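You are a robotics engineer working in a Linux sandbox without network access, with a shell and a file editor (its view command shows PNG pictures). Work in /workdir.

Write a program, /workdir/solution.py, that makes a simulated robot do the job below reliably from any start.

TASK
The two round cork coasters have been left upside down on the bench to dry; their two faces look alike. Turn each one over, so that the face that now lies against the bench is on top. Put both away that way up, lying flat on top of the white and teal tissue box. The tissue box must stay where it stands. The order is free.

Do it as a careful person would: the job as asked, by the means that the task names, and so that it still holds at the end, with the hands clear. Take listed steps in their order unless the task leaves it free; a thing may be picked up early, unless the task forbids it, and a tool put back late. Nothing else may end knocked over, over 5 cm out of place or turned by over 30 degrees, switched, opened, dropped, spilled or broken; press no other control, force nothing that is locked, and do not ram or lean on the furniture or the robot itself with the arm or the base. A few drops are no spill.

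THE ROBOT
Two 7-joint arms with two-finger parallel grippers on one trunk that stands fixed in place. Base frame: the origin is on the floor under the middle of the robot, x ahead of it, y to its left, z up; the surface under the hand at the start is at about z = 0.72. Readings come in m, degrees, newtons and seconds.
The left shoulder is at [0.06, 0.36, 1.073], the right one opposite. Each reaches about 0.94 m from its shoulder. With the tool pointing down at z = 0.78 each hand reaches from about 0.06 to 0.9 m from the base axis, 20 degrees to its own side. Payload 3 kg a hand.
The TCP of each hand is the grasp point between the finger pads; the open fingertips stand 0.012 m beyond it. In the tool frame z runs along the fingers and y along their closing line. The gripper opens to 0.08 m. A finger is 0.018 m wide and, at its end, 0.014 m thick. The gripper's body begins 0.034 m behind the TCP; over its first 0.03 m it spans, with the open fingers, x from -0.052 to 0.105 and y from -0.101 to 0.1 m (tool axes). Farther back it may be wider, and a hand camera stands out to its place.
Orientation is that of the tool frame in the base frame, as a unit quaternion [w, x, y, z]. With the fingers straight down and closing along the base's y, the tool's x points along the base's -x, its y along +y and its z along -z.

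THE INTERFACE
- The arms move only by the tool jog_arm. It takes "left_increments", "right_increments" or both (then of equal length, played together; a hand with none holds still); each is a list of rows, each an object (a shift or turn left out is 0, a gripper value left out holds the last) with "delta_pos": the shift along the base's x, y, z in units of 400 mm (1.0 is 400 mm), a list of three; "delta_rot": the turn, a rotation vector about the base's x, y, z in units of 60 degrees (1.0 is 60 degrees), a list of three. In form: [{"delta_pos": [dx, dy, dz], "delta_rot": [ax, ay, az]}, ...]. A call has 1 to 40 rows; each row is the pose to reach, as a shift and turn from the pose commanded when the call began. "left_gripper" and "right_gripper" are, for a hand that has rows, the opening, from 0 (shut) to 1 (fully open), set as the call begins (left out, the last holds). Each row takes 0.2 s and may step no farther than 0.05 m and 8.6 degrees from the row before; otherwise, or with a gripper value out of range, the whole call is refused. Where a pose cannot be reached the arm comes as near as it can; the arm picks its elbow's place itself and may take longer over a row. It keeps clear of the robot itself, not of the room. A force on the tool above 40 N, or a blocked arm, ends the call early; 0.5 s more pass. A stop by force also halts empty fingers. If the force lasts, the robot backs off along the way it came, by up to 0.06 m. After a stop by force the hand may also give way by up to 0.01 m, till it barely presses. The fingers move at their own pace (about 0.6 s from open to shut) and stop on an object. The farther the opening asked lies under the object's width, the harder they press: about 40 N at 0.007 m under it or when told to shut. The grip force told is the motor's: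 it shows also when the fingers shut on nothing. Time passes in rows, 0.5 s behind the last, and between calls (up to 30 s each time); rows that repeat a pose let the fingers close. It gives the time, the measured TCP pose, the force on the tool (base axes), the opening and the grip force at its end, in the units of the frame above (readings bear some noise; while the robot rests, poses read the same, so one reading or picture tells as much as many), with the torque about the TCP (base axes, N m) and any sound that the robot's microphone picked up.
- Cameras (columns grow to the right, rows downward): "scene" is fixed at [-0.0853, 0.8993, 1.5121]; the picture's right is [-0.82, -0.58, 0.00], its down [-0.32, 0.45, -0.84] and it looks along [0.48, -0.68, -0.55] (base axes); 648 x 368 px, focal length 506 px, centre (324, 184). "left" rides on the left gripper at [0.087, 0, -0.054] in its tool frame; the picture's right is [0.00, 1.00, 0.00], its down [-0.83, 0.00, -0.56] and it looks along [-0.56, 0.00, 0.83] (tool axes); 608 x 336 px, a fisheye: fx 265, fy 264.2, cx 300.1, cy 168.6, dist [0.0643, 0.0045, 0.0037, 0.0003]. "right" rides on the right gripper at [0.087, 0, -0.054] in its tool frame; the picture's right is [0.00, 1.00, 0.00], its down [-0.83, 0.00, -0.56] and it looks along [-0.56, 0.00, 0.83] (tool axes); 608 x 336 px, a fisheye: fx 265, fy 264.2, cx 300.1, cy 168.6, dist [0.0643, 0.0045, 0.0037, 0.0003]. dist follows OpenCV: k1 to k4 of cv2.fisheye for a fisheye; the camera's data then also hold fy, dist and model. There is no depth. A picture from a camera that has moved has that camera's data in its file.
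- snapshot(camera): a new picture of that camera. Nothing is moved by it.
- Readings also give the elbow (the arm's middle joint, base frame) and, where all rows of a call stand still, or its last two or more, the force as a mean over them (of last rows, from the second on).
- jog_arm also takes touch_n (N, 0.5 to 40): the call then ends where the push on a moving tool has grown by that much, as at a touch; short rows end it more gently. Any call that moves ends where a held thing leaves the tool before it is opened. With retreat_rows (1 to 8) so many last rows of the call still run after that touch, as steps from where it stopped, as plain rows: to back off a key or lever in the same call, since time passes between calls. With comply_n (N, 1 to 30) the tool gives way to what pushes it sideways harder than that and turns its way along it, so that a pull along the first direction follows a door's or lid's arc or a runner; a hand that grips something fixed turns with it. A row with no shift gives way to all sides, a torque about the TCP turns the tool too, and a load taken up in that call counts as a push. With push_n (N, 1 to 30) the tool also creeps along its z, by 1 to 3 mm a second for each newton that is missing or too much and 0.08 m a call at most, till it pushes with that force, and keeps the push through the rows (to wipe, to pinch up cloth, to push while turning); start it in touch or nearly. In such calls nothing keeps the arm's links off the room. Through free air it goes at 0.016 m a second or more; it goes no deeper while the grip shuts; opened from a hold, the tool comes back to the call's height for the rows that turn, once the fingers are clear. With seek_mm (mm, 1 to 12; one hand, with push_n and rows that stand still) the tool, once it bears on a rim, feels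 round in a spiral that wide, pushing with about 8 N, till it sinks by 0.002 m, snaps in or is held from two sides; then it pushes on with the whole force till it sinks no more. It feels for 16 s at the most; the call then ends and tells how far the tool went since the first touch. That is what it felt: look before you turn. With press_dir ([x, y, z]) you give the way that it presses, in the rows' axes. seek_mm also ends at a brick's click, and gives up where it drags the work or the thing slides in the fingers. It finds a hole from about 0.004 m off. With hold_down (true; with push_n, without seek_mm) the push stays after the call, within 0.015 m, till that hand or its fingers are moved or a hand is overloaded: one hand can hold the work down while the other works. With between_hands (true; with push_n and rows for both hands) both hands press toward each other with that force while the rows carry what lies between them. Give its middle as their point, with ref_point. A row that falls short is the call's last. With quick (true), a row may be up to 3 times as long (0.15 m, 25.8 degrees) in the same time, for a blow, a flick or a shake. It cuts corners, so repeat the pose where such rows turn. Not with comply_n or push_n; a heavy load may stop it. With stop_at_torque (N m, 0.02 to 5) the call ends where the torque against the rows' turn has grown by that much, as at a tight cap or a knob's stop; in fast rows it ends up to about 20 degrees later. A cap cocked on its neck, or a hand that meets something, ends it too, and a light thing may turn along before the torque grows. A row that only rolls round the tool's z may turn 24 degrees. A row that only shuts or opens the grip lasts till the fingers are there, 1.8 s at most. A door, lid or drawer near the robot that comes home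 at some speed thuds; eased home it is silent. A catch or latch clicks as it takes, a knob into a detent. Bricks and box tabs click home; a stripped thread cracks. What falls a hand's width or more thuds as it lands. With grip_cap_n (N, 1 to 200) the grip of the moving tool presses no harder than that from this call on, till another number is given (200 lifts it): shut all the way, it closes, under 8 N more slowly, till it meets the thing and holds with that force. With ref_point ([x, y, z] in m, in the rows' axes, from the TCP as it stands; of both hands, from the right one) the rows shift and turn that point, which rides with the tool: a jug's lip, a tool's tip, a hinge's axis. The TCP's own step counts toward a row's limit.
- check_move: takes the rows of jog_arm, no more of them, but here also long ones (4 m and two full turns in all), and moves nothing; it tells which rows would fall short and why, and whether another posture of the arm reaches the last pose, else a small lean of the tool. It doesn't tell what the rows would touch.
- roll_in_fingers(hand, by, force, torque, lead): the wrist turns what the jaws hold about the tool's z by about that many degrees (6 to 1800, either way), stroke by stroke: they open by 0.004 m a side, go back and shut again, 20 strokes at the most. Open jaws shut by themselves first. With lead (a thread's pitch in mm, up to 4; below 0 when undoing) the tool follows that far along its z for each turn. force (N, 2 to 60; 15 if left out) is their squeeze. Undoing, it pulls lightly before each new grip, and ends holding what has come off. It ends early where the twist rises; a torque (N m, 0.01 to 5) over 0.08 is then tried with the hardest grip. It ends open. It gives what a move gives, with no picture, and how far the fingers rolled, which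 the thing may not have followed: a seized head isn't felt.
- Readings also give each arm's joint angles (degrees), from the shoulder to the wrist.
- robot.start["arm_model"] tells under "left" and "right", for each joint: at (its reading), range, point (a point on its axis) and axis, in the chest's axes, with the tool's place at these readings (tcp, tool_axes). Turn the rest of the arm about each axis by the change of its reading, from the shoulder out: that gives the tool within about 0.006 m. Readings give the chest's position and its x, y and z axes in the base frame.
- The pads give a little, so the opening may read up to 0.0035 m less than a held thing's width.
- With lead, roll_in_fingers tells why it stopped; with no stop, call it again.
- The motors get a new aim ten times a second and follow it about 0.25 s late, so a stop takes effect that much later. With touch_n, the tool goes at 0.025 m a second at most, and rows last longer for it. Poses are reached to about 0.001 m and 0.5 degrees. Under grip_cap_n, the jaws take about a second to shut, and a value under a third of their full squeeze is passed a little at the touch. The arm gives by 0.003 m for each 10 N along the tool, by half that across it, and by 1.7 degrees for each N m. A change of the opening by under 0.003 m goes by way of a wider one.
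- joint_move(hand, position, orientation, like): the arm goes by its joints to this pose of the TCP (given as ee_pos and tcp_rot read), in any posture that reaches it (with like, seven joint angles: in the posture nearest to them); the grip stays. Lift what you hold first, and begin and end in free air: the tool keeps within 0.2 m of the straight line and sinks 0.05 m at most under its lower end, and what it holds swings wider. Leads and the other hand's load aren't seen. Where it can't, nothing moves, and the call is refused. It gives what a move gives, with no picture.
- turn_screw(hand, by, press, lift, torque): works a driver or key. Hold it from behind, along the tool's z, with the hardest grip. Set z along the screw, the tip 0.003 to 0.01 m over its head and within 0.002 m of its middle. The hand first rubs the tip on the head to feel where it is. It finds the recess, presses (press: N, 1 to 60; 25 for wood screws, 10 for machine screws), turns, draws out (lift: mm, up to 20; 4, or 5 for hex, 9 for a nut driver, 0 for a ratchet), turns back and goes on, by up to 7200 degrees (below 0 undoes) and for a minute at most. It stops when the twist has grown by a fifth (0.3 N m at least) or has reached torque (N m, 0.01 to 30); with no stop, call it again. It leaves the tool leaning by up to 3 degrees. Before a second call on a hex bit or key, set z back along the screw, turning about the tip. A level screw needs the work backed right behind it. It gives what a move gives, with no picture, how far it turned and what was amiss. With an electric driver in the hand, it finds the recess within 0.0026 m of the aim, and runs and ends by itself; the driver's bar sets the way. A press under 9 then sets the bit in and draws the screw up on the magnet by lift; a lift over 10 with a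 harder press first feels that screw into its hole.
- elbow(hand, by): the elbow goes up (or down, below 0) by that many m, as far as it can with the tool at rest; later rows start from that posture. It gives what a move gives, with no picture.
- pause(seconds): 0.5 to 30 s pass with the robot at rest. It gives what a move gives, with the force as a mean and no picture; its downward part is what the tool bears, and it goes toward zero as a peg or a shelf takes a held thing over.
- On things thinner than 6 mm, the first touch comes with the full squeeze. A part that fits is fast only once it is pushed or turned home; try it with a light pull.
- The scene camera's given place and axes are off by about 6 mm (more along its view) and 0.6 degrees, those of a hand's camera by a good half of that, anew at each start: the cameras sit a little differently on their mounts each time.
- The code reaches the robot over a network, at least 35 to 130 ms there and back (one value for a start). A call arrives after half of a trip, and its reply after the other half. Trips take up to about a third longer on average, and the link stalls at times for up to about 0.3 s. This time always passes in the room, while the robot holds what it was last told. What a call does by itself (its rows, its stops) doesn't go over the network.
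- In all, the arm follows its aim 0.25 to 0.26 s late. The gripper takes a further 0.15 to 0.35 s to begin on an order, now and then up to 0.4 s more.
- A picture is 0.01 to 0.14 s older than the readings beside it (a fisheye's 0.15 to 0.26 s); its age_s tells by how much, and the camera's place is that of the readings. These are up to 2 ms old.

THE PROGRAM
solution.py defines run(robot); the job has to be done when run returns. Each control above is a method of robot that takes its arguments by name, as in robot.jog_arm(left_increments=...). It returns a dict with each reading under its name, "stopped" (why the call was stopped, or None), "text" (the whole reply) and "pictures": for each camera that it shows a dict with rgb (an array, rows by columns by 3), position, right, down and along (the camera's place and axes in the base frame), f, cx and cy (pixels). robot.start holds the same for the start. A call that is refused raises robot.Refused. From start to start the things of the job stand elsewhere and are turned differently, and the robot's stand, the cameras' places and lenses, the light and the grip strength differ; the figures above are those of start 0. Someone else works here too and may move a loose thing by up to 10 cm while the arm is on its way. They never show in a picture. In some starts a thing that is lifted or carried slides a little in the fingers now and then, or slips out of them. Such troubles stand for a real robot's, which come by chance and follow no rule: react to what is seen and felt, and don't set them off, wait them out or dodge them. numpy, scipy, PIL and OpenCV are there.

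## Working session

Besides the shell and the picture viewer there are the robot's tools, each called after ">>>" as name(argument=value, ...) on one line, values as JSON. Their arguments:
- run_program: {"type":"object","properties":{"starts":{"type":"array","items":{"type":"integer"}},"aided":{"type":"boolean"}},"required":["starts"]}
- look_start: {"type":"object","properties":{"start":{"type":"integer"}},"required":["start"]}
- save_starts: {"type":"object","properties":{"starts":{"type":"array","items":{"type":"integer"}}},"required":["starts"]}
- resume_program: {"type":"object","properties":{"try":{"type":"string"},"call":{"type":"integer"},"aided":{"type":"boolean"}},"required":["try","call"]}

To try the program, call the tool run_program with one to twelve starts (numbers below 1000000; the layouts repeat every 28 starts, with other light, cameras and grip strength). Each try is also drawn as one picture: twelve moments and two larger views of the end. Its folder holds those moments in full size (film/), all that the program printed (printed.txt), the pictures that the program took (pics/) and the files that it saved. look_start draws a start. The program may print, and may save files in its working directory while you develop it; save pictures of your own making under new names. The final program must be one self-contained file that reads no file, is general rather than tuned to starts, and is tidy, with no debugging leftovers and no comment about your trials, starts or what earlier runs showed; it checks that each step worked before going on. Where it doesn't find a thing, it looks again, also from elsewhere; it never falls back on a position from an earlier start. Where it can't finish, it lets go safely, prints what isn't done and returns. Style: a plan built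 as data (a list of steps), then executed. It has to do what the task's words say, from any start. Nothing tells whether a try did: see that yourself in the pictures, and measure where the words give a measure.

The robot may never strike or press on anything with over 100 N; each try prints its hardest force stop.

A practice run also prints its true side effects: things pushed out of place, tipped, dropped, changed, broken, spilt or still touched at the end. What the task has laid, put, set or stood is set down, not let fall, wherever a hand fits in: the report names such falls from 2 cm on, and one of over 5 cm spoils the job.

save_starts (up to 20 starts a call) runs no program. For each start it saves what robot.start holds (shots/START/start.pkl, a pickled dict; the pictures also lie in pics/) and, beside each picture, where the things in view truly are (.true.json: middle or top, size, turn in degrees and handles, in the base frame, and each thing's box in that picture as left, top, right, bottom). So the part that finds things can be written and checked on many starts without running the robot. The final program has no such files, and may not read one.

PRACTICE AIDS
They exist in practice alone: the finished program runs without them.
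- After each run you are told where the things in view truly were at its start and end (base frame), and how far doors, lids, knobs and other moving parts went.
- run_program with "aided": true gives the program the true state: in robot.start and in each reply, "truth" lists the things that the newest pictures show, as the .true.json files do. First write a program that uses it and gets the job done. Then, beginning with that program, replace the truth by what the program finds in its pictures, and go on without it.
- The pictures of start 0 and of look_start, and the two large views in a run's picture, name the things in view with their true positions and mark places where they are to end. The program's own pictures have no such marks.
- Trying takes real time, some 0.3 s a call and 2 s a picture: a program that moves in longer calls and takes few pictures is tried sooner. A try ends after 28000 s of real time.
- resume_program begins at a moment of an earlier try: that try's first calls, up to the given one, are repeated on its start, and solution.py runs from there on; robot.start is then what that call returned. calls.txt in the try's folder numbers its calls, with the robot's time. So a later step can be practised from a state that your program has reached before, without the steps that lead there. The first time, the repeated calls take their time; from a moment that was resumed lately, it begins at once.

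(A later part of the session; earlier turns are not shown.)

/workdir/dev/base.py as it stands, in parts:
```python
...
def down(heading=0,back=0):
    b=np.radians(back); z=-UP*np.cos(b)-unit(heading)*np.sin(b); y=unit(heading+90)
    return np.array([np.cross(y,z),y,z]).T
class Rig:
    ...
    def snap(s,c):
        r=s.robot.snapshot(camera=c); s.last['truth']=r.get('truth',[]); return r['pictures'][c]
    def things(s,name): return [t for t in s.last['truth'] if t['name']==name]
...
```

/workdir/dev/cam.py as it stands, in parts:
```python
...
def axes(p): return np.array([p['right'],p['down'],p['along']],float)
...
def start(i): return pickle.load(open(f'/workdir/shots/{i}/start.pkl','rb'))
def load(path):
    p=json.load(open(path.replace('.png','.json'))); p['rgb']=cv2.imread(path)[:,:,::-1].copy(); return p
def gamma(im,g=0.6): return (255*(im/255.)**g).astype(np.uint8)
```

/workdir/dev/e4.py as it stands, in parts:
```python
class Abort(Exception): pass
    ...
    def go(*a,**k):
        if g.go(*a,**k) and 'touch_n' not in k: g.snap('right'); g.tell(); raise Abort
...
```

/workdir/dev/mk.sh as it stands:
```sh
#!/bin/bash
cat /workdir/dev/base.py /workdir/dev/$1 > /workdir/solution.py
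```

View /workdir/view/b.png

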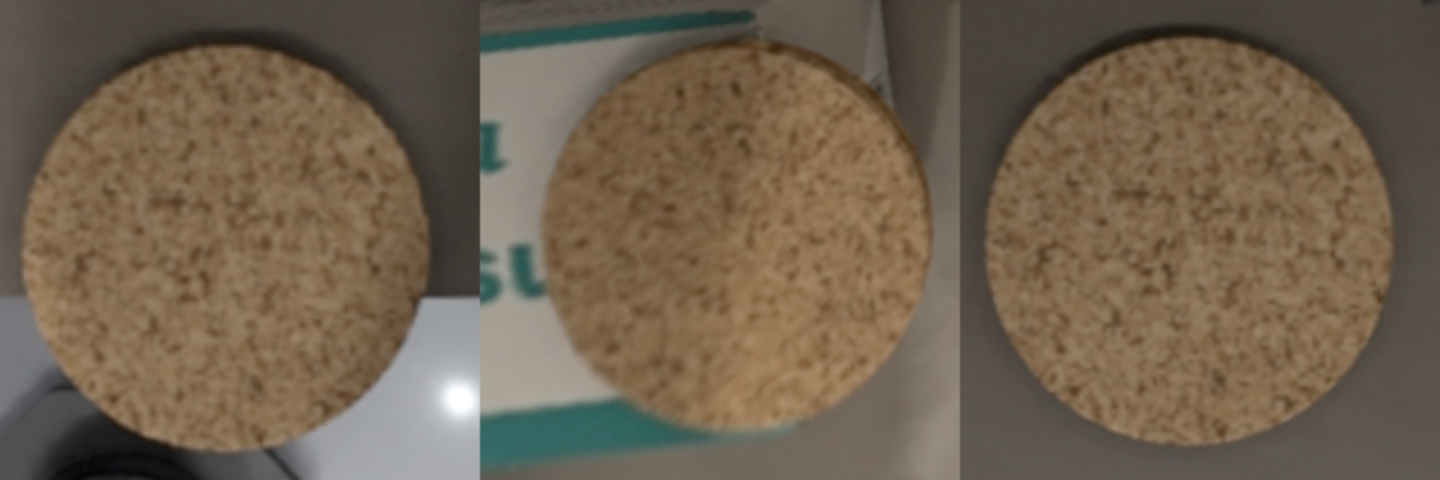

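```bash
cd /workdir/dev; cat > vision.py <<'EOF'
import cv2
import numpy as np
from scipy.optimize import least_squares
from scipy.spatial.transform import Rotation

RADIUS, THICK = 0.05, 0.006
BOX_LENGTH, BOX_WIDTH, BOX_HEIGHT = 0.232, 0.118, 0.072

def unit(deg):
    return np.array([np.cos(np.radians(deg)), np.sin(np.radians(deg))])

class View:
    def __init__(self, picture, shift=np.zeros(3)):
        self.picture = picture
        self.axes = np.array([picture[k] for k in ("right", "down", "along")], float)
        self.place = np.array(picture["position"], float) + shift @ self.axes
        self.rgb = np.asarray(picture["rgb"], np.float32)

    def project(self, points):
        pic = self.picture
        q = (np.asarray(points, float) - self.place) @ self.axes.T
        off_axis = np.maximum(np.hypot(q[..., 0], q[..., 1]), 1e-9)
        angle = np.arctan2(off_axis, q[..., 2])
        if "dist" in pic:
            spread = angle * np.polyval([*pic["dist"][::-1], 1.0], angle ** 2)
        else:
            spread = np.tan(np.minimum(angle, 1.5))
        u = pic["cx"] + pic["f"] * q[..., 0] * spread / off_axis
        v = pic["cy"] + pic.get("fy", pic["f"]) * q[..., 1] * spread / off_axis
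        rows, cols = self.rgb.shape[:2]
        seen = (angle < 1.08) & (u > 1) & (u < cols - 2) & (v > 1) & (v < rows - 2)
        return u.astype(np.float32), v.astype(np.float32), seen

    def sample(self, xy, z):
        u, v, seen = self.project(np.dstack([xy, np.full(xy.shape[:2], z)]))
        return cv2.remap(self.rgb, u, v, cv2.INTER_LINEAR), seen

def lattice(middle, half, step):
    xs, ys = (m + np.arange(-h, h + step / 2, step) for m, h in zip(middle, np.broadcast_to(half, 2)))
    return np.dstack(np.meshgrid(xs, ys, indexing="ij"))

def warmth(rgb):
    return np.log((rgb[..., 0] + 4) / (rgb[..., 2] + 4))

def fit_disc(view, middle, z):
    rays = np.array([unit(a) for a in range(0, 360, 4)])
    radius = RADIUS
    for reach in (0.014, 0.005):
        radii = radius + np.arange(-reach - 0.004, reach + 0.004, 0.0004)
        rgb, seen = view.sample(middle + rays[:, None] * radii[:, None], z)
        tone = cv2.blur(warmth(rgb), (10, 1))
        fall = tone[:, :-10] - tone[:, 10:]
        at = fall.argmax(1)
        good = seen.all(1) & (fall.max(1) > 0.12)
        if good.sum() < 25:
            return None
        rim = (middle + rays * radii[at + 5][:, None] - rays*0.0002)[good]
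        fit = least_squares(lambda c: np.append(np.hypot(*(rim - c[:2]).T) - c[2], 0.3 * (c[2] - RADIUS)),
                            [*middle, radius], loss="cauchy", f_scale=0.001)
        middle, radius = fit.x[:2], fit.x[2]
    return middle, radius, np.sum(np.abs(fit.fun[:-1]) < 0.0015) / len(rays)

def find_discs(view, z, middle, half):
    step = 0.002
    xy = lattice(middle, half, step)
    rgb, seen = view.sample(xy, z)
    tone = warmth(cv2.GaussianBlur(rgb, (0, 0), 1))
    if not seen.any():
        return []
    cork = (seen & (tone > np.percentile(tone[seen], 40) + 0.27)).astype(np.float32)
    distance = np.hypot(*lattice((0, 0), RADIUS + 0.014, step).T)
    inner, outer = distance < RADIUS - 0.003, (distance > RADIUS + 0.004) & (distance < RADIUS + 0.014)
    score = cv2.filter2D(cork, -1, inner / inner.sum() - 0.7 * outer / outer.sum(), borderType=cv2.BORDER_CONSTANT)
    found = []
    for _ in range(4):
        peak = np.unravel_index(score.argmax(), score.shape)
        if score[peak] < 0.4:
            break
        disc = fit_disc(view, xy[peak], z)
        if disc:
            found.append((*disc, score[peak]))
        score[np.hypot(*(xy - xy[peak]).transpose(2, 0, 1)) < 0.045] = 0
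    return found
EOF
cat > t1.py <<'EOF'
from vision import *; import cam, json, time
np.set_printoptions(precision=1,suppress=True,linewidth=200)
for c in ('right','left','scene'):
  E=[]
  for i in range(28):
    s=cam.start(i); T=[t['centre'] for cc in ('right','left','scene') for t in json.load(open(f'../shots/{i}/pics/000_{cc}.true.json'))['things'] if t['name']=='coaster']
    t0=time.time(); v=View(s['pictures'][c]); d=find_discs(v,0.726,(0.62,0),(0.35,0.6))
    out=[]
    for m,r,q,sc in d:
        e=min((m-np.array(t[:2]) for t in T),key=np.linalg.norm)*1000; out.append(f'{e} r{r*1000:.1f} q{q:.2f} s{sc:.2f}')
        if np.linalg.norm(e)<40: E.append(e)
    if c=='right' or len(d)!=2: print(c,i,round(time.time()-t0,2),out)
  print(c,np.mean(E,0),np.std(E,0),np.abs(E).max(0))
EOF
python3 t1.py
```

```text
right 0 1.6 ['[-2.8  4.7] r52.4 q0.97 s1.00', '[-2.9  6.4] r53.0 q0.99 s1.00']
right 1 0.15 ['[-5.8 -3.8] r52.0 q0.92 s1.00', '[-5.3 -2.3] r52.5 q0.96 s1.00']
right 2 0.14 ['[-7.8 -3.1] r52.2 q0.89 s1.00', '[-8.6 -1.6] r51.9 q0.84 s1.00']
right 3 0.11 ['[-1.5 -1.9] r51.6 q0.87 s1.00', '[-2.3 -3. ] r51.5 q0.89 s1.00']
right 4 0.12 ['[-5.8  1.9] r51.6 q0.99 s1.00', '[-5.4  1.7] r52.1 q0.91 s1.00']
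right 5 0.11 ['[0.4 2.9] r53.5 q0.84 s0.99', '[ 0.3 -0. ] r53.4 q0.82 s0.98']
right 6 0.12 ['[-4.3 -1.4] r50.9 q0.97 s1.00', '[-5.2 -3.7] r50.8 q0.93 s1.00']
right 7 0.11 ['[-4.2 -5.3] r51.9 q0.91 s1.00', '[-3.3 -4.4] r51.6 q0.93 s0.96']
right 8 0.16 ['[-2.2  3.8] r52.5 q0.90 s0.99', '[-1.7  5.5] r53.5 q0.91 s0.96']
right 9 0.1 ['[3.4 0.3] r53.9 q0.91 s0.99', '[ 2.8 -0.1] r53.7 q0.92 s0.98']
right 10 0.1 ['[-4.5 -3.1] r51.3 q0.92 s1.00', '[-3.6 -3.6] r51.9 q0.94 s1.00']
right 11 0.11 ['[-4.8 -4.5] r52.4 q0.87 s1.00', '[-3.7 -2.8] r52.1 q0.87 s0.99']
right 12 0.11 ['[ 4.1 -1.5] r52.7 q0.91 s0.99', '[ 4.1 -1.6] r52.3 q0.88 s0.99']
right 13 0.11 ['[-1.7 -0.9] r53.9 q0.97 s0.99', '[-2.   2.1] r54.3 q0.87 s0.99']
right 14 0.18 ['[-3.9  4.5] r53.0 q0.97 s1.00', '[-4.   2.8] r52.7 q0.88 s0.99']
right 15 0.11 ['[ 2.4 -3.3] r52.5 q0.92 s1.00', '[ 3.6 -3.4] r52.5 q0.82 s1.00']
right 16 0.16 ['[-2.7  4.6] r53.2 q0.98 s0.94', '[-2.2  2.3] r52.9 q0.92 s0.89']
right 17 0.12 ['[1.3 4.9] r53.2 q0.93 s1.00', '[1.6 3.1] r52.9 q0.92 s0.99']
right 18 0.19 ['[-4.6 -2.1] r52.7 q0.94 s1.00', '[-4.7 -2.3] r52.6 q0.96 s0.99']
right 19 0.12 ['[-2.8  6.1] r53.6 q0.87 s0.98', '[-2.6  3.4] r53.4 q0.96 s0.95']
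right 20 0.19 ['[-3.5  1. ] r51.9 q0.99 s0.99', '[-3.4  0.4] r52.2 q0.97 s0.99']
right 21 0.13 ['[-5.9  0.1] r52.9 q0.78 s0.96', '[-5.2  1.3] r53.0 q0.90 s0.95']
right 22 0.13 ['[3.1 4.2] r53.0 q0.94 s1.00', '[2.6 6.2] r53.6 q0.87 s0.99']
right 23 0.15 ['[ 0.7 -4.1] r51.2 q0.90 s1.00', '[ 0.6 -5.5] r51.6 q0.99 s1.00']
right 24 0.11 ['[-3.6 -3. ] r51.3 q0.97 s1.00', '[-3.2 -3.8] r51.8 q0.94 s1.00']
right 25 0.12 ['[-1.3  0.3] r53.1 q0.92 s0.99', '[-0.8 -1.2] r52.7 q0.97 s0.99']
right 26 0.12 ['[-0.3  0. ] r51.8 q0.93 s1.00', '[-0.5  0.2] r52.4 q0.97 s1.00']
right 27 0.1 ['[-3.2 -6.4] r52.1 q0.86 s1.00', '[-3.4 -6.8] r51.8 q0.91 s1.00']
right [-2.1 -0.3] [3.  3.5] [8.6 6.8]
left 19 0.13 ['[ 2.7 -4.6] r54.8 q0.71 s0.83', '[ 2.3 -8.3] r56.1 q0.57 s0.76', '[ 3.7 -9.7] r55.0 q0.60 s0.42']
left [-1.5  2.3] [3.5 6.3] [ 7.  15.4]
scene 1 0.13 ['[12.2 -6.8] r55.3 q0.59 s0.77', '[ 14.8 -10.2] r54.4 q0.68 s0.74', '[ 7.3 -3.2] r51.6 q0.43 s0.44']
scene 5 0.13 ['[2.2 1.3] r53.9 q0.83 s0.85', '[2.1 1.4] r54.3 q0.82 s0.79', '[-272.2 -250.4] r53.2 q0.26 s0.79']
scene 13 0.13 ['[11.6  4.2] r51.0 q0.81 s1.00', '[12.5  2.9] r52.0 q0.73 s0.87', '[ 35.3 182.4] r53.8 q0.11 s0.68', '[ 30.9 -10.3] r40.0 q0.17 s0.41']
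scene 25 0.12 ['[-6.  -6.1] r53.9 q0.84 s0.87', '[-6.8 -6.6] r54.2 q0.74 s0.80', '[-263.4 -247.2] r47.5 q0.22 s0.60']
scene [2.3 2.9] [7.4 8.6] [30.9 31. ]
```

```bash
cd /workdir/dev; cat > e5.py <<'EOF'
def lookpose(pt,h,yaw,back):
    R=down(yaw,back); return np.array([pt[0],pt[1],pt[2]+h])-R@np.array([0.087,0,-0.054]),R
def run(robot):
    g=Rig(robot); data={}
    def keep(n,c): data[n]=(g.snap(c),g.last['truth'])
    box=g.things('tissue box')[0]; bc=box['centre']
    g.go('left',[lookpose([0.53,0.32,0.792],0.33,0,26)],settle=2); keep('L0','left')
    g.go('right',[lookpose([0.53,-0.15,0.72],0.36,0,30)],settle=2); keep('R0','right')
    g.go('right',[lookpose([0.58,-0.15,0.72],0.33,0,10)],settle=2); keep('R1','right')
    c=min([t['centre'] for t in robot.start['truth'] if t['name']=='coaster'],key=lambda c:c[1])
    g.go('right',[lookpose([c[0]-0.03,c[1],0.726],0.2,0,15)],settle=2); keep('R2','right')
    g.go('right',[lookpose([c[0],c[1]-0.03,0.726],0.2,90,15)],settle=2); keep('R3','right')
    g.go('right',[([0.5,-0.35,0.98],down(0,0))])
    g.go('left',[lookpose([bc[0],bc[1],0.792],0.3,0,24)],settle=2); keep('L1','left')
    g.go('left',[lookpose([bc[0],bc[1],0.792],0.3,-90,24)],settle=2); keep('L2','left')
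    if abs(bc[1]-0.287)<1e-4:
        g.go('left',[([0.5,0.25,1.0],down(0,0))])
        g.go('right',[([0.5,-0.12,0.9],down(0,0))],grip=0)
        g.go('left',[([0.5,0.14,0.875],down(-90,-56))],settle=2); keep('H0','left')
        g.go('right',[([0.5,-0.12,0.9],down(90,0))],settle=2); keep('H1','left')
        g.go('right',[([0.5,-0.12,0.9],down(-80,0)),([0.5,-0.12,0.9],down(-90,0))],settle=2); keep('H2','left')
        g.go('right',[([0.5,-0.05,0.88],down(-90,0))],settle=2); keep('H3','left')
        g.go('right',[([0.5,-0.05,0.88],down(0,0))],settle=2); keep('H4','left')
    pickle.dump(data,open('data.pkl','wb'))
EOF
./mk.sh e5.py
```

```text
(no output)
```

>>> run_program(starts=[0,8,10,23], aided=true)

```text
start 0: the program ran to its end; ended at 55 s after 28 calls; force stops 0; side effects: none; picture: runs/008_start0/film.png
truly, at the start (base frame, m): coaster middle [0.587, -0.009, 0.723], turned -90.0 degrees; tissue box middle [0.518, 0.287, 0.756], turned -83.0 degrees; coaster middle [0.582, -0.13, 0.723], turned -90.0 degrees; room key middle [0.765, -0.25, 0.721], turned -90.0 degrees; left bench drawer middle [0.594, 0.198, 0.593], slid to 0.0 (shut 0.0, open 0.36); coiled ivory cable small plug middle [0.843, -0.035, 0.732], turned -177.0 degrees; front left coiled white cable wide plug middle [0.851, 0.05, 0.735], turned 25.0 degrees; right bench drawer middle [0.594, -0.399, 0.593], slid to 0.0 (shut 0.0, open 0.36)
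truly, at the end (base frame, m): coaster middle [0.587, -0.009, 0.723], turned -90.0 degrees; tissue box middle [0.518, 0.287, 0.756], turned -83.0 degrees; coaster middle [0.582, -0.13, 0.723], turned -90.0 degrees; left bench drawer middle [0.594, 0.198, 0.593], slid to 0.0 (shut 0.0, open 0.36); room key middle [0.765, -0.25, 0.721], turned -90.0 degrees; coiled ivory cable small plug middle [0.843, -0.035, 0.732], turned -177.0 degrees; front left coiled white cable wide plug middle [0.851, 0.05, 0.735], turned 25.0 degrees; coiled ivory cable middle [0.867, -0.018, 0.727]; front left coiled white cable middle [0.869, 0.045, 0.727]; coiled ivory cable wide plug middle [0.886, -0.027, 0.735], turned -162.0 degrees; clear organiser box middle [0.897, -0.02, 0.733], turned -90.0 degrees; back middle coiled white cable wide plug middle [0.915, -0.02, 0.734], turned 30.0 degrees
truly, parts that move: left bench drawer slides from 0 (shut) to 360 (open) mm: 0 at the start, 0 to 0 on the way, 0 at the end; right bench drawer slides from 0 (shut) to 360 (open) mm: 0 at the start, 0 to 0 on the way, 0 at the end
 left t 2.8 [0.5842, 0.3204, 1.0351] [-0.226, 0.001, 0.974, 0.001] F [-0.2, 1.0, 0.2] w 0.0801 0.1 [3.5, 14.2, 0.3, 102.6, 1.4, 89.2, 3.3]
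 right t 5.5 [0.5786, -0.1502, 0.9898] [-0.257, 0.002, 0.966, 0.0] F [0.1, 0.5, 0.1] w 0.0799 0.1 [12.0, 24.1, 7.8, 95.6, 6.6, 88.7, 18.3]
 right t 7.9 [0.6569, -0.1502, 0.9814] [-0.088, 0.0, 0.996, -0.001] F [0.4, -0.3, -0.4] w 0.0799 0.1 [13.3, 25.0, 6.1, 95.8, 0.7, 68.9, 18.8]
 right t 10.6 [0.6208, -0.129, 0.8492] [-0.131, 0.0, 0.991, -0.002] F [-0.3, 0.3, -0.4] w 0.0799 0.1 [14.9, 34.1, 6.9, 102.0, 1.6, 58.1, 20.1]
 right t 14.8 [0.5817, -0.0903, 0.8515] [-0.094, -0.701, 0.701, -0.093] F [0.1, -0.8, 0.3] w 0.0799 0.1 [15.4, 29.4, 15.7, 111.7, -27.1, 51.0, -41.0]
 right t 18.7 [0.4999, -0.3495, 0.9803] [-0.001, 0.0, 1.0, 0.001] F [-0.1, 0.1, 0.3] w 0.0799 0.1 [-1.6, -10.8, 3.0, 145.6, 0.9, 45.3, 0.7]
 left t 20.8 [0.5761, 0.2863, 1.007] [-0.207, 0.0, 0.978, 0.002] F [0.2, -0.5, 0.9] w 0.0801 0.0 [5.5, 13.4, 1.8, 108.0, 2.3, 82.4, 6.4]
 left t 25.1 [0.5177, 0.2301, 1.0081] [-0.146, 0.691, 0.692, 0.147] F [0.0, 0.0, 0.8] w 0.0801 0.1 [12.2, -2.5, 11.0, 130.9, -24.2, 63.6, -53.7]
 left t 28.9 [0.5004, 0.2507, 0.9997] [-0.001, -0.001, 1.0, 0.0] F [-0.6, 0.5, -0.6] w 0.0801 0.0 [6.3, -10.7, 7.6, 141.9, 1.8, 48.7, 12.7]
 right t 31.7 [0.5004, -0.121, 0.9013] [-0.001, 0.0, 1.0, -0.001] F [0.6, -0.2, -0.3] w 0.0 31.5 [11.5, 8.2, 16.7, 136.9, -4.1, 35.4, 31.4]
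 left t 36.0 [0.499, 0.1404, 0.8745] [0.332, 0.624, 0.625, -0.331] F [-0.1, -0.2, 1.3] w 0.0801 0.1 [20.5, 14.3, -7.7, 139.4, 85.3, 55.9, -148.0]
 right t 40.2 [0.4998, -0.1201, 0.8986] [-0.002, 0.707, -0.707, 0.002] F [0.0, -0.5, 1.1] w 0.0 31.4 [3.7, 8.9, 24.5, 137.2, -6.8, 34.6, -56.4]
 right t 48.2 [0.4999, -0.12, 0.8999] [0.001, 0.708, 0.707, -0.001] F [-0.3, 0.5, -0.4] w 0.0 30.9 [26.8, 8.0, 1.8, 137.1, -0.7, 35.0, 119.2]
 right t 50.4 [0.4996, -0.0495, 0.8815] [0.001, 0.708, 0.707, -0.001] F [0.8, 0.1, 1.0] w 0.0 30.3 [54.4, 16.2, -18.8, 129.6, 8.7, 35.4, 119.3]
 right t 54.6 [0.4997, -0.0499, 0.8801] [0.002, 0.003, 1.0, 0.0] F [0.0, -0.6, 0.7] w 0.0 31.2 [40.2, 15.4, -4.9, 130.0, 2.0, 34.4, 34.1]

start 8: the program ran to its end; ended at 26 s after 15 calls; force stops 0; side effects: none; picture: runs/008_start8/film.png
truly, at the start (base frame, m): coaster middle [0.687, 0.041, 0.723], turned -90.0 degrees; tissue box middle [0.573, 0.232, 0.756], turned -127.0 degrees; coaster middle [0.682, -0.08, 0.723], turned -90.0 degrees; room key middle [0.865, -0.2, 0.721], turned -90.0 degrees; right bench drawer middle [0.694, -0.349, 0.593], slid to 0.0 (shut 0.0, open 0.36); left bench drawer middle [0.694, 0.248, 0.593], slid to 0.0 (shut 0.0, open 0.36)
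truly, at the end (base frame, m): coaster middle [0.687, 0.041, 0.723], turned -90.0 degrees; tissue box middle [0.573, 0.232, 0.756], turned -127.0 degrees; coaster middle [0.682, -0.08, 0.723], turned -90.0 degrees; right bench drawer middle [0.694, -0.349, 0.593], slid to 0.0 (shut 0.0, open 0.36); left bench drawer middle [0.694, 0.248, 0.593], slid to 0.0 (shut 0.0, open 0.36)
truly, parts that move: right bench drawer slides from 0 (shut) to 360 (open) mm: 0 at the start, 0 to 0 on the way, 0 at the end; left bench drawer slides from 0 (shut) to 360 (open) mm: 0 at the start, 0 to 0 on the way, 0 at the end
 left t 2.9 [0.5844, 0.3191, 1.0343] [-0.224, 0.0, 0.975, -0.002] F [0.6, 0.3, -0.5] w 0.0802 0.1 [3.2, 14.1, 0.6, 102.8, 1.7, 88.9, 3.4]
 right t 5.6 [0.5783, -0.1506, 0.9899] [-0.259, -0.001, 0.966, -0.001] F [0.4, -0.7, 0.0] w 0.0801 0.2 [10.5, 24.3, 9.5, 95.5, 6.0, 88.9, 18.5]
 right t 8.1 [0.6567, -0.1507, 0.9815] [-0.089, -0.002, 0.996, 0.001] F [0.2, -0.2, -0.4] w 0.0801 0.1 [11.8, 25.1, 7.8, 95.7, 0.1, 69.0, 18.8]
 right t 11.0 [0.7215, -0.0792, 0.8513] [-0.131, -0.001, 0.991, 0.0] F [0.5, -0.4, -0.8] w 0.0801 0.0 [16.9, 55.6, 7.7, 63.5, -0.8, 75.3, 22.2]
 right t 15.5 [0.6827, -0.0398, 0.8525] [0.093, 0.702, -0.701, 0.091] F [0.2, 0.6, -0.7] w 0.0801 0.0 [18.7, 47.3, 15.3, 80.5, -26.9, 64.0, -45.9]
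 right t 19.3 [0.4996, -0.35, 0.9805] [-0.002, 0.0, 1.0, -0.001] F [-0.3, 0.6, -0.5] w 0.0801 0.0 [-1.9, -10.9, 3.2, 145.6, 0.8, 45.6, 0.7]
 left t 21.7 [0.6297, 0.2323, 1.0068] [-0.209, -0.001, 0.978, 0.0] F [-0.1, 0.3, 0.5] w 0.0802 0.0 [8.0, 24.3, 3.7, 92.1, 3.3, 87.3, 10.9]
 left t 25.9 [0.573, 0.1746, 1.0066] [-0.147, 0.691, 0.692, 0.147] F [0.1, -0.2, -0.5] w 0.0802 0.1 [12.8, 9.8, 14.3, 115.4, -25.5, 68.7, -50.5]

start 10: the program ran to its end; ended at 27 s after 15 calls; force stops 0; side effects: none; picture: runs/008_start10/film.png
truly, at the start (base frame, m): coaster middle [0.687, -0.009, 0.723], turned -90.0 degrees; tissue box middle [0.61, 0.335, 0.756], turned 144.0 degrees; coaster middle [0.682, -0.13, 0.723], turned -90.0 degrees; room key middle [0.865, -0.25, 0.721], turned -90.0 degrees; right bench drawer middle [0.694, -0.399, 0.593], slid to 0.0 (shut 0.0, open 0.36); coiled ivory cable small plug middle [0.943, -0.034, 0.732], turned -177.0 degrees; coiled ivory cable middle [0.967, -0.018, 0.727]; coiled ivory cable wide plug middle [0.986, -0.027, 0.735], turned -162.0 degrees; front left coiled white cable wide plug middle [0.951, 0.05, 0.735], turned 25.0 degrees; clear organiser box middle [0.997, -0.02, 0.733], turned -90.0 degrees
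truly, at the end (base frame, m): coaster middle [0.687, -0.009, 0.723], turned -90.0 degrees; tissue box middle [0.61, 0.335, 0.756], turned 144.0 degrees; coaster middle [0.682, -0.13, 0.723], turned -90.0 degrees; left bench drawer middle [0.694, 0.198, 0.593], slid to 0.0 (shut 0.0, open 0.36); right bench drawer middle [0.694, -0.399, 0.593], slid to 0.0 (shut 0.0, open 0.36)
truly, parts that move: right bench drawer slides from 0 (shut) to 360 (open) mm: 0 at the start, 0 to 0 on the way, 0 at the end; left bench drawer slides from 0 (shut) to 360 (open) mm: 0 at the start, 0 to 0 on the way, 0 at the end
 left t 3.0 [0.5849, 0.3202, 1.0345] [-0.225, -0.001, 0.974, -0.002] F [0.4, 0.7, 0.6] w 0.0802 0.1 [-0.5, 14.3, 4.5, 102.6, 0.9, 89.1, 4.0]
 right t 5.8 [0.5787, -0.1502, 0.9896] [-0.259, 0.001, 0.966, 0.0] F [-0.7, -0.4, -0.2] w 0.0799 0.1 [11.0, 24.3, 9.0, 95.5, 6.3, 88.8, 18.5]
 right t 8.4 [0.6567, -0.1494, 0.982] [-0.086, 0.001, 0.996, 0.0] F [-0.1, -0.3, 0.4] w 0.0799 0.1 [12.4, 24.9, 7.2, 96.0, 0.2, 68.5, 19.2]
 right t 11.2 [0.7231, -0.1307, 0.8518] [-0.13, 0.001, 0.992, 0.002] F [-0.4, -0.2, -0.3] w 0.0799 0.1 [13.5, 51.3, 6.5, 71.0, -0.3, 72.1, 18.4]
 right t 15.6 [0.6821, -0.0896, 0.8511] [-0.092, -0.7, 0.702, -0.093] F [-0.4, 0.4, 0.1] w 0.0799 0.1 [14.6, 42.8, 14.7, 88.8, -27.5, 59.4, -47.6]
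 right t 19.6 [0.5, -0.3499, 0.9807] [0.0, -0.001, 1.0, 0.001] F [1.1, 0.3, -0.6] w 0.0799 0.1 [-2.5, -11.0, 3.8, 145.6, 1.2, 45.4, 0.3]
 left t 22.0 [0.6677, 0.3347, 1.0075] [-0.209, 0.0, 0.978, 0.0] F [0.1, 0.3, -0.7] w 0.0802 0.2 [-0.7, 29.4, 3.6, 83.8, -0.6, 90.9, 2.9]
 left t 26.4 [0.6096, 0.2778, 1.007] [-0.147, 0.691, 0.692, 0.147] F [0.0, 1.4, 0.0] w 0.0802 0.0 [2.3, 9.2, 13.4, 117.0, -28.3, 64.0, -59.4]

start 23: the program ran to its end; ended at 26 s after 15 calls; force stops 0; side effects: none; picture: runs/008_start23/film.png
truly, at the start (base frame, m): coaster middle [0.587, -0.009, 0.723], turned -90.0 degrees; tissue box middle [0.443, 0.395, 0.756], turned 74.0 degrees; coaster middle [0.582, -0.13, 0.723], turned -90.0 degrees; room key middle [0.765, -0.25, 0.721], turned -90.0 degrees; left bench drawer middle [0.594, 0.198, 0.593], slid to 0.0 (shut 0.0, open 0.36); coiled ivory cable small plug middle [0.843, -0.035, 0.732], turned -177.0 degrees; coiled ivory cable middle [0.867, -0.018, 0.727]; coiled ivory cable wide plug middle [0.886, -0.027, 0.735], turned -162.0 degrees; clear organiser box middle [0.897, -0.02, 0.733], turned -90.0 degrees; front left coiled white cable wide plug middle [0.851, 0.05, 0.735], turned 25.0 degrees; right bench drawer middle [0.594, -0.399, 0.593], slid to 0.0 (shut 0.0, open 0.36)
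truly, at the end (base frame, m): coaster middle [0.587, -0.009, 0.723], turned -90.0 degrees; tissue box middle [0.443, 0.395, 0.756], turned 74.0 degrees; coaster middle [0.582, -0.13, 0.723], turned -90.0 degrees; room key middle [0.765, -0.25, 0.721], turned -90.0 degrees; right bench drawer middle [0.594, -0.399, 0.593], slid to 0.0 (shut 0.0, open 0.36)
truly, parts that move: left bench drawer slides from 0 (shut) to 360 (open) mm: 0 at the start, 0 to 0 on the way, 0 at the end; right bench drawer slides from 0 (shut) to 360 (open) mm: 0 at the start, 0 to 0 on the way, 0 at the end
 left t 2.9 [0.584, 0.3193, 1.0357] [-0.224, 0.001, 0.975, 0.001] F [0.1, -0.3, 1.9] w 0.08 0.1 [2.8, 14.0, 1.2, 102.8, 1.3, 89.0, 3.5]
 right t 5.5 [0.578, -0.15, 0.9891] [-0.259, 0.001, 0.966, 0.0] F [0.1, 0.6, 0.7] w 0.0801 0.2 [11.9, 24.2, 8.0, 95.6, 6.6, 88.8, 18.3]
 right t 8.0 [0.6569, -0.1499, 0.9815] [-0.087, 0.0, 0.996, -0.001] F [-0.1, 1.0, 0.1] w 0.0801 0.0 [13.2, 25.0, 6.2, 95.8, 0.6, 68.8, 18.8]
 right t 10.7 [0.6214, -0.1304, 0.8513] [-0.127, -0.001, 0.992, 0.0] F [-0.3, 0.2, -0.5] w 0.0801 0.0 [14.7, 33.7, 7.0, 102.4, 1.5, 57.8, 20.0]
 right t 15.0 [0.582, -0.0894, 0.8513] [-0.094, -0.701, 0.701, -0.093] F [0.2, -0.5, 0.2] w 0.0801 0.1 [15.4, 29.5, 15.8, 111.6, -27.2, 51.1, -40.9]
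 right t 18.9 [0.5, -0.3501, 0.9788] [0.0, 0.0, 1.0, 0.0] F [0.2, -0.3, 0.1] w 0.0801 0.1 [-1.8, -10.8, 3.1, 145.7, 0.8, 45.1, 0.7]
 left t 21.2 [0.5012, 0.3943, 1.0082] [-0.208, 0.002, 0.978, 0.001] F [0.3, -0.1, 0.4] w 0.08 0.0 [-1.4, 0.5, -2.4, 124.9, -1.7, 78.5, -3.3]
 left t 25.4 [0.4427, 0.3378, 1.0077] [-0.147, 0.691, 0.692, 0.148] F [0.2, 0.2, 0.1] w 0.08 0.1 [9.4, -20.8, 3.0, 150.8, -26.6, 58.1, -62.0]
```

```bash
cd /workdir/dev; python3 -c "
from cam import *
rows=[]
for s in (0,8,10,23):
    d=pickle.load(open(f'../runs/008_start{s}/data.pkl','rb'))
    rows.append(np.hstack([cv2.resize(gamma(d[k][0]['rgb'],0.7),(380,210)) for k in ('L0','R0','R1','L2')]))
cv2.imwrite('../view/a.png',np.vstack(rows)[:,:,::-1])
d=pickle.load(open(f'../runs/008_start0/data.pkl','rb'))
# rectify on the vertical plane through the right hand's middle
out=[]
for k,y,z in (('H0',-0.12,0.9),('H3',-0.05,0.88)):
    p=d[k][0]; res=0.0004
    X,Z=np.meshgrid(np.arange(0.64,0.36,-res),np.arange(z+0.16,z-0.04,-res)); uv=project(p,np.stack([X,0*X+y,Z],-1)).astype(np.float32)
    im=gamma(cv2.remap(p['rgb'],uv[...,0],uv[...,1],cv2.INTER_CUBIC),0.7)[:500,:700].copy()
    for x in range(-120,121,20):
        c=int((0.14-x/1000)/res); cv2.line(im,(c,0),(c,500),(255,255,0),1); cv2.putText(im,str(x),(c+1,12),0,0.4,(255,255,0))
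    for h in range(-20,160,20):
        r=int((0.16-h/1000)/res); cv2.line(im,(0,r),(700,r),(255,255,0),1); cv2.putText(im,str(h),(0,r-2),0,0.4,(255,255,0))
    out.append(im)
cv2.imwrite('../view/b.png',np.hstack(out)[:,:,::-1])
"
```

```text
(no output)
```

View /workdir/view/a.png

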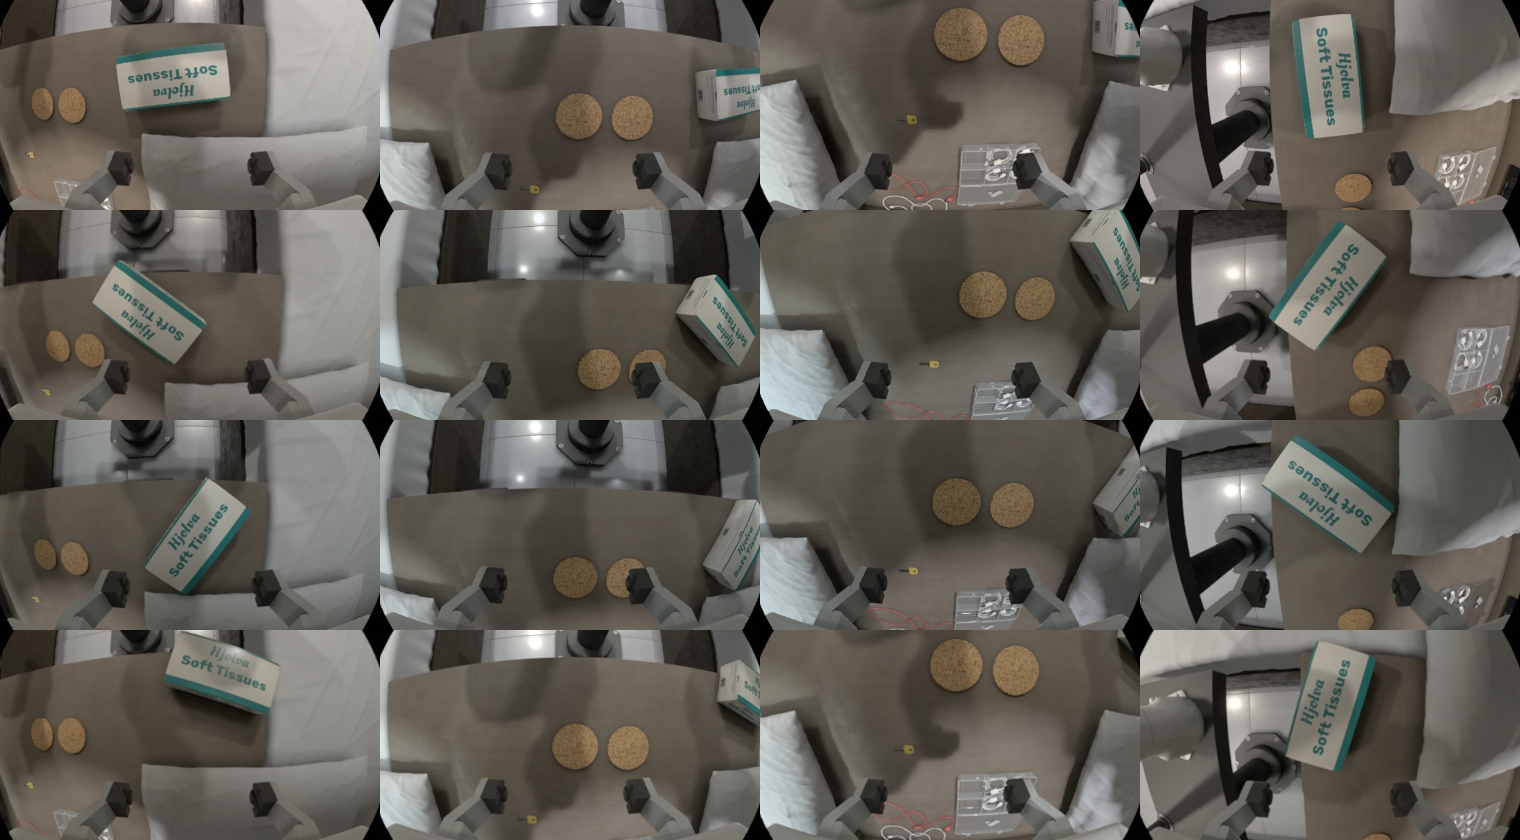

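View /workdir/view/b.png

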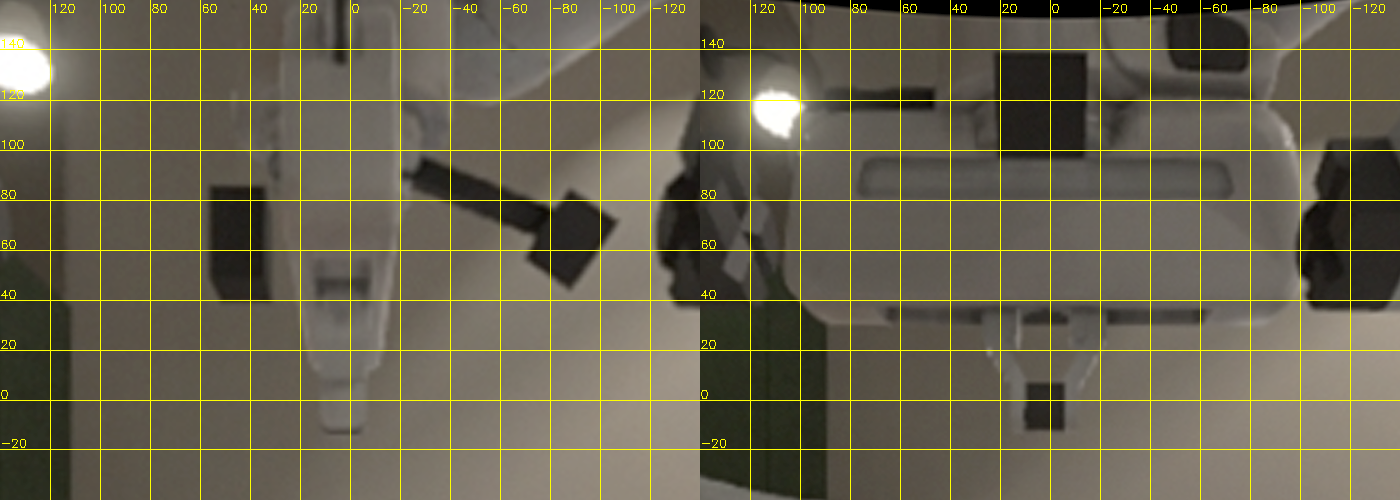

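```bash
cd /workdir/dev; python3 - <<'EOF'
s=open('vision.py').read()
s=s.replace("tone = cv2.blur(warmth(rgb), (10, 1))","tone = cv2.blur(rgb[..., 0] - rgb[..., 2], (10, 1)) / (rgb[:, :5, 0].mean(1, keepdims=True) + 4)")
s=s.replace("fall.max(1) > 0.12","fall.max(1) > 0.1")
s+='''

def tealness(rgb):
    return np.log((np.minimum(rgb[..., 1], 1.1 * rgb[..., 2]) + 6) / (rgb[..., 0] + 6))

def teal_mask(rgb, seen):
    tone = tealness(rgb)
    bright = seen & (rgb[..., 0] >= np.percentile(rgb[..., 0][seen], 90))
    return seen & (tone > np.median(tone[bright]) + 0.3)

def frame(yaw):
    return np.array([unit(yaw), unit(yaw + 90)])

def find_teal(view, z, middle, half):
    xy = lattice(middle, half, 0.003)
    rgb, seen = view.sample(xy, z)
    teal = teal_mask(rgb, seen)
    crowd = cv2.blur(teal.astype(np.float32), (50, 50))
    if crowd.max() < 0.03:
        return None
    peak = xy[np.unravel_index(crowd.argmax(), crowd.shape)]
    near = xy[teal & (np.linalg.norm(xy - peak, axis=2) < 0.2)]
    return np.percentile(near, (2, 98), axis=0).mean(0)

def colour_step(rgb, axis, gap):
    level = np.log(rgb + 8)
    return np.linalg.norm(np.roll(level, gap, axis) - np.roll(level, -gap, axis), axis=2)

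def fit_box(view, z, middle):
    step = 0.002
    local = lattice((0, 0), 0.19, step)
    along, across = round(BOX_LENGTH / step / 2), round(BOX_WIDTH / step / 2)
    best = (-1,)
    for yaw in range(0, 180, 2):
        xy = middle + local @ frame(yaw)
        rgb, seen = view.sample(xy, z)
        ends = cv2.blur(np.minimum(colour_step(rgb, 0, 1), 0.6) * seen, (2 * across, 1))
        sides = cv2.blur(np.minimum(colour_step(rgb, 1, 1), 0.6) * seen, (1, 2 * along))
        teal = teal_mask(rgb, seen).astype(np.float32)
        inside = cv2.boxFilter(teal, -1, (2 * across + 3, 2 * along + 3), normalize=False) / (teal.sum() + 1)
        score = (np.roll(ends, along, 0) + np.roll(ends, -along, 0) + np.roll(sides, across, 1) + np.roll(sides, -across, 1)) / 2.4 * inside
        peak = np.unravel_index(score.argmax(), score.shape)
        best = max(best, (score[peak], yaw, tuple(xy[peak])))
    return best
'''
open('vision.py','w').write(s)
EOF
cat > t2.py <<'EOF'
from vision import *; import cam, json, time, pickle
np.set_printoptions(precision=1,suppress=True,linewidth=200)
ims=[]
for s in (0,8,10,23):
    d=pickle.load(open(f'../runs/008_start{s}/data.pkl','rb'))
    for k in ('L0','L1','L2'):
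        p,T=d[k]; b=[t for t in T if t['name']=='tissue box'][0]; v=View(p); t0=time.time()
        m=find_teal(v,0.792,(0.55,0.25),(0.3,0.4)); sc,yaw,c=fit_box(v,0.792,m)
        print(s,k,(m-b['centre'][:2])*1000,round(sc,2),(yaw-b['yaw']+90)%180-90,(np.array(c)-b['centre'][:2])*1000,round(time.time()-t0,2))
        if k!='L0':
            rgb,seen=v.sample(np.array(c)+lattice((0,0),(0.135,0.075),0.0005)@frame(b['yaw']),0.792); ims.append(cam.gamma(rgb,0.7))
    for k in ('R0','R1','R2','R3'):
        p,T=d[k]; T=[t['centre'] for t in T if t['name']=='coaster']
        print(s,k,[f"{min((m-np.array(t[:2]) for t in T),key=np.linalg.norm)*1000} r{r*1000:.1f} q{q:.2f}" for m,r,q,sc in find_discs(View(p),0.726,(0.62,0),(0.35,0.6))])
cv2.imwrite('../view/a.png',np.vstack([np.hstack(ims[:4]),np.hstack(ims[4:])])[:,:,::-1])
EOF
python3 t2.py
```

```text
0 L0 [ 2. -2.] 0.66 -1.0 [1.2 6. ] 0.82
0 L1 [ 2.  -3.1] 0.66 -1.0 [1.  6.8] 0.64
0 L2 [ 3.5 -6.5] 0.67 -1.0 [2.5 3.4] 0.66
0 R0 ['[-1.6  4.2] r50.3 q1.00', '[-1.6  5.6] r50.6 q1.00']
0 R1 ['[-3.4  4.5] r50.2 q1.00', '[-3.5  6. ] r50.5 q1.00']
0 R2 ['[-2.1  3.8] r50.5 q1.00', '[-2.1  6.1] r50.9 q1.00']
0 R3 ['[-4.6 -1.1] r50.5 q1.00', '[-4.5  0.7] r50.6 q1.00']
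8 L0 [-6.5 17. ] 0.73 1.0 [-1.1  0.7] 0.58
8 L1 [-6.1 11. ] 0.68 1.0 [-0.7 -5.3] 0.65
8 L2 [-8.1  9.5] 0.7 1.0 [-2.6 -6.8] 0.59
8 R0 ['[-1.1  2.5] r50.5 q1.00', '[-0.4  3.3] r50.8 q0.63']
8 R1 ['[-2.   4.7] r50.6 q1.00', '[-2.4  3.5] r50.3 q1.00']
8 R2 ['[-2.1  5.6] r50.8 q1.00', '[-2.4  3.4] r50.5 q1.00']
8 R3 ['[-3.9 -1.3] r50.4 q1.00', '[-3.4  0.4] r50.5 q1.00']
10 L0 [11.3 11.5] 0.93 0.0 [-1.4  0.9] 0.6
10 L1 [13.1  8.5] 0.92 0.0 [-1.6  1.9] 0.61
10 L2 [16.3 10. ] 0.92 0.0 [3.2 2.2] 0.67
10 R0 ['[-5.8 -3.7] r49.9 q0.99', '[-5.7 -3.9] r49.9 q0.70']
10 R1 ['[-5.9 -2.4] r49.7 q1.00', '[-5.2 -2.9] r49.9 q1.00']
10 R2 ['[-4.3 -1.6] r49.8 q1.00', '[-3.6 -1.6] r49.9 q1.00']
10 R3 ['[ 0.5 -4.8] r49.7 q1.00', '[ 1.2 -5.4] r49.6 q1.00']
23 L0 [ 33.1 -11. ] 0.67 0.0 [7.8 2.5] 0.58
23 L1 [ 4.1 -8.9] 0.74 0.0 [1.1 2.4] 0.61
23 L2 [  5. -11.] 0.78 0.0 [ 1.4 -1.7] 0.6
23 R0 ['[-1.1 -3. ] r49.6 q1.00', '[-1.7 -3.7] r49.7 q1.00']
23 R1 ['[ 0.1 -3.1] r49.4 q1.00', '[-0.2 -4.2] r49.4 q1.00']
23 R2 ['[-0.8 -2.2] r49.2 q1.00', '[-1.3 -4. ] r49.1 q1.00']
23 R3 ['[ 3.1 -0.1] r49.2 q1.00', '[ 2.9 -0.9] r49.6 q1.00']
```

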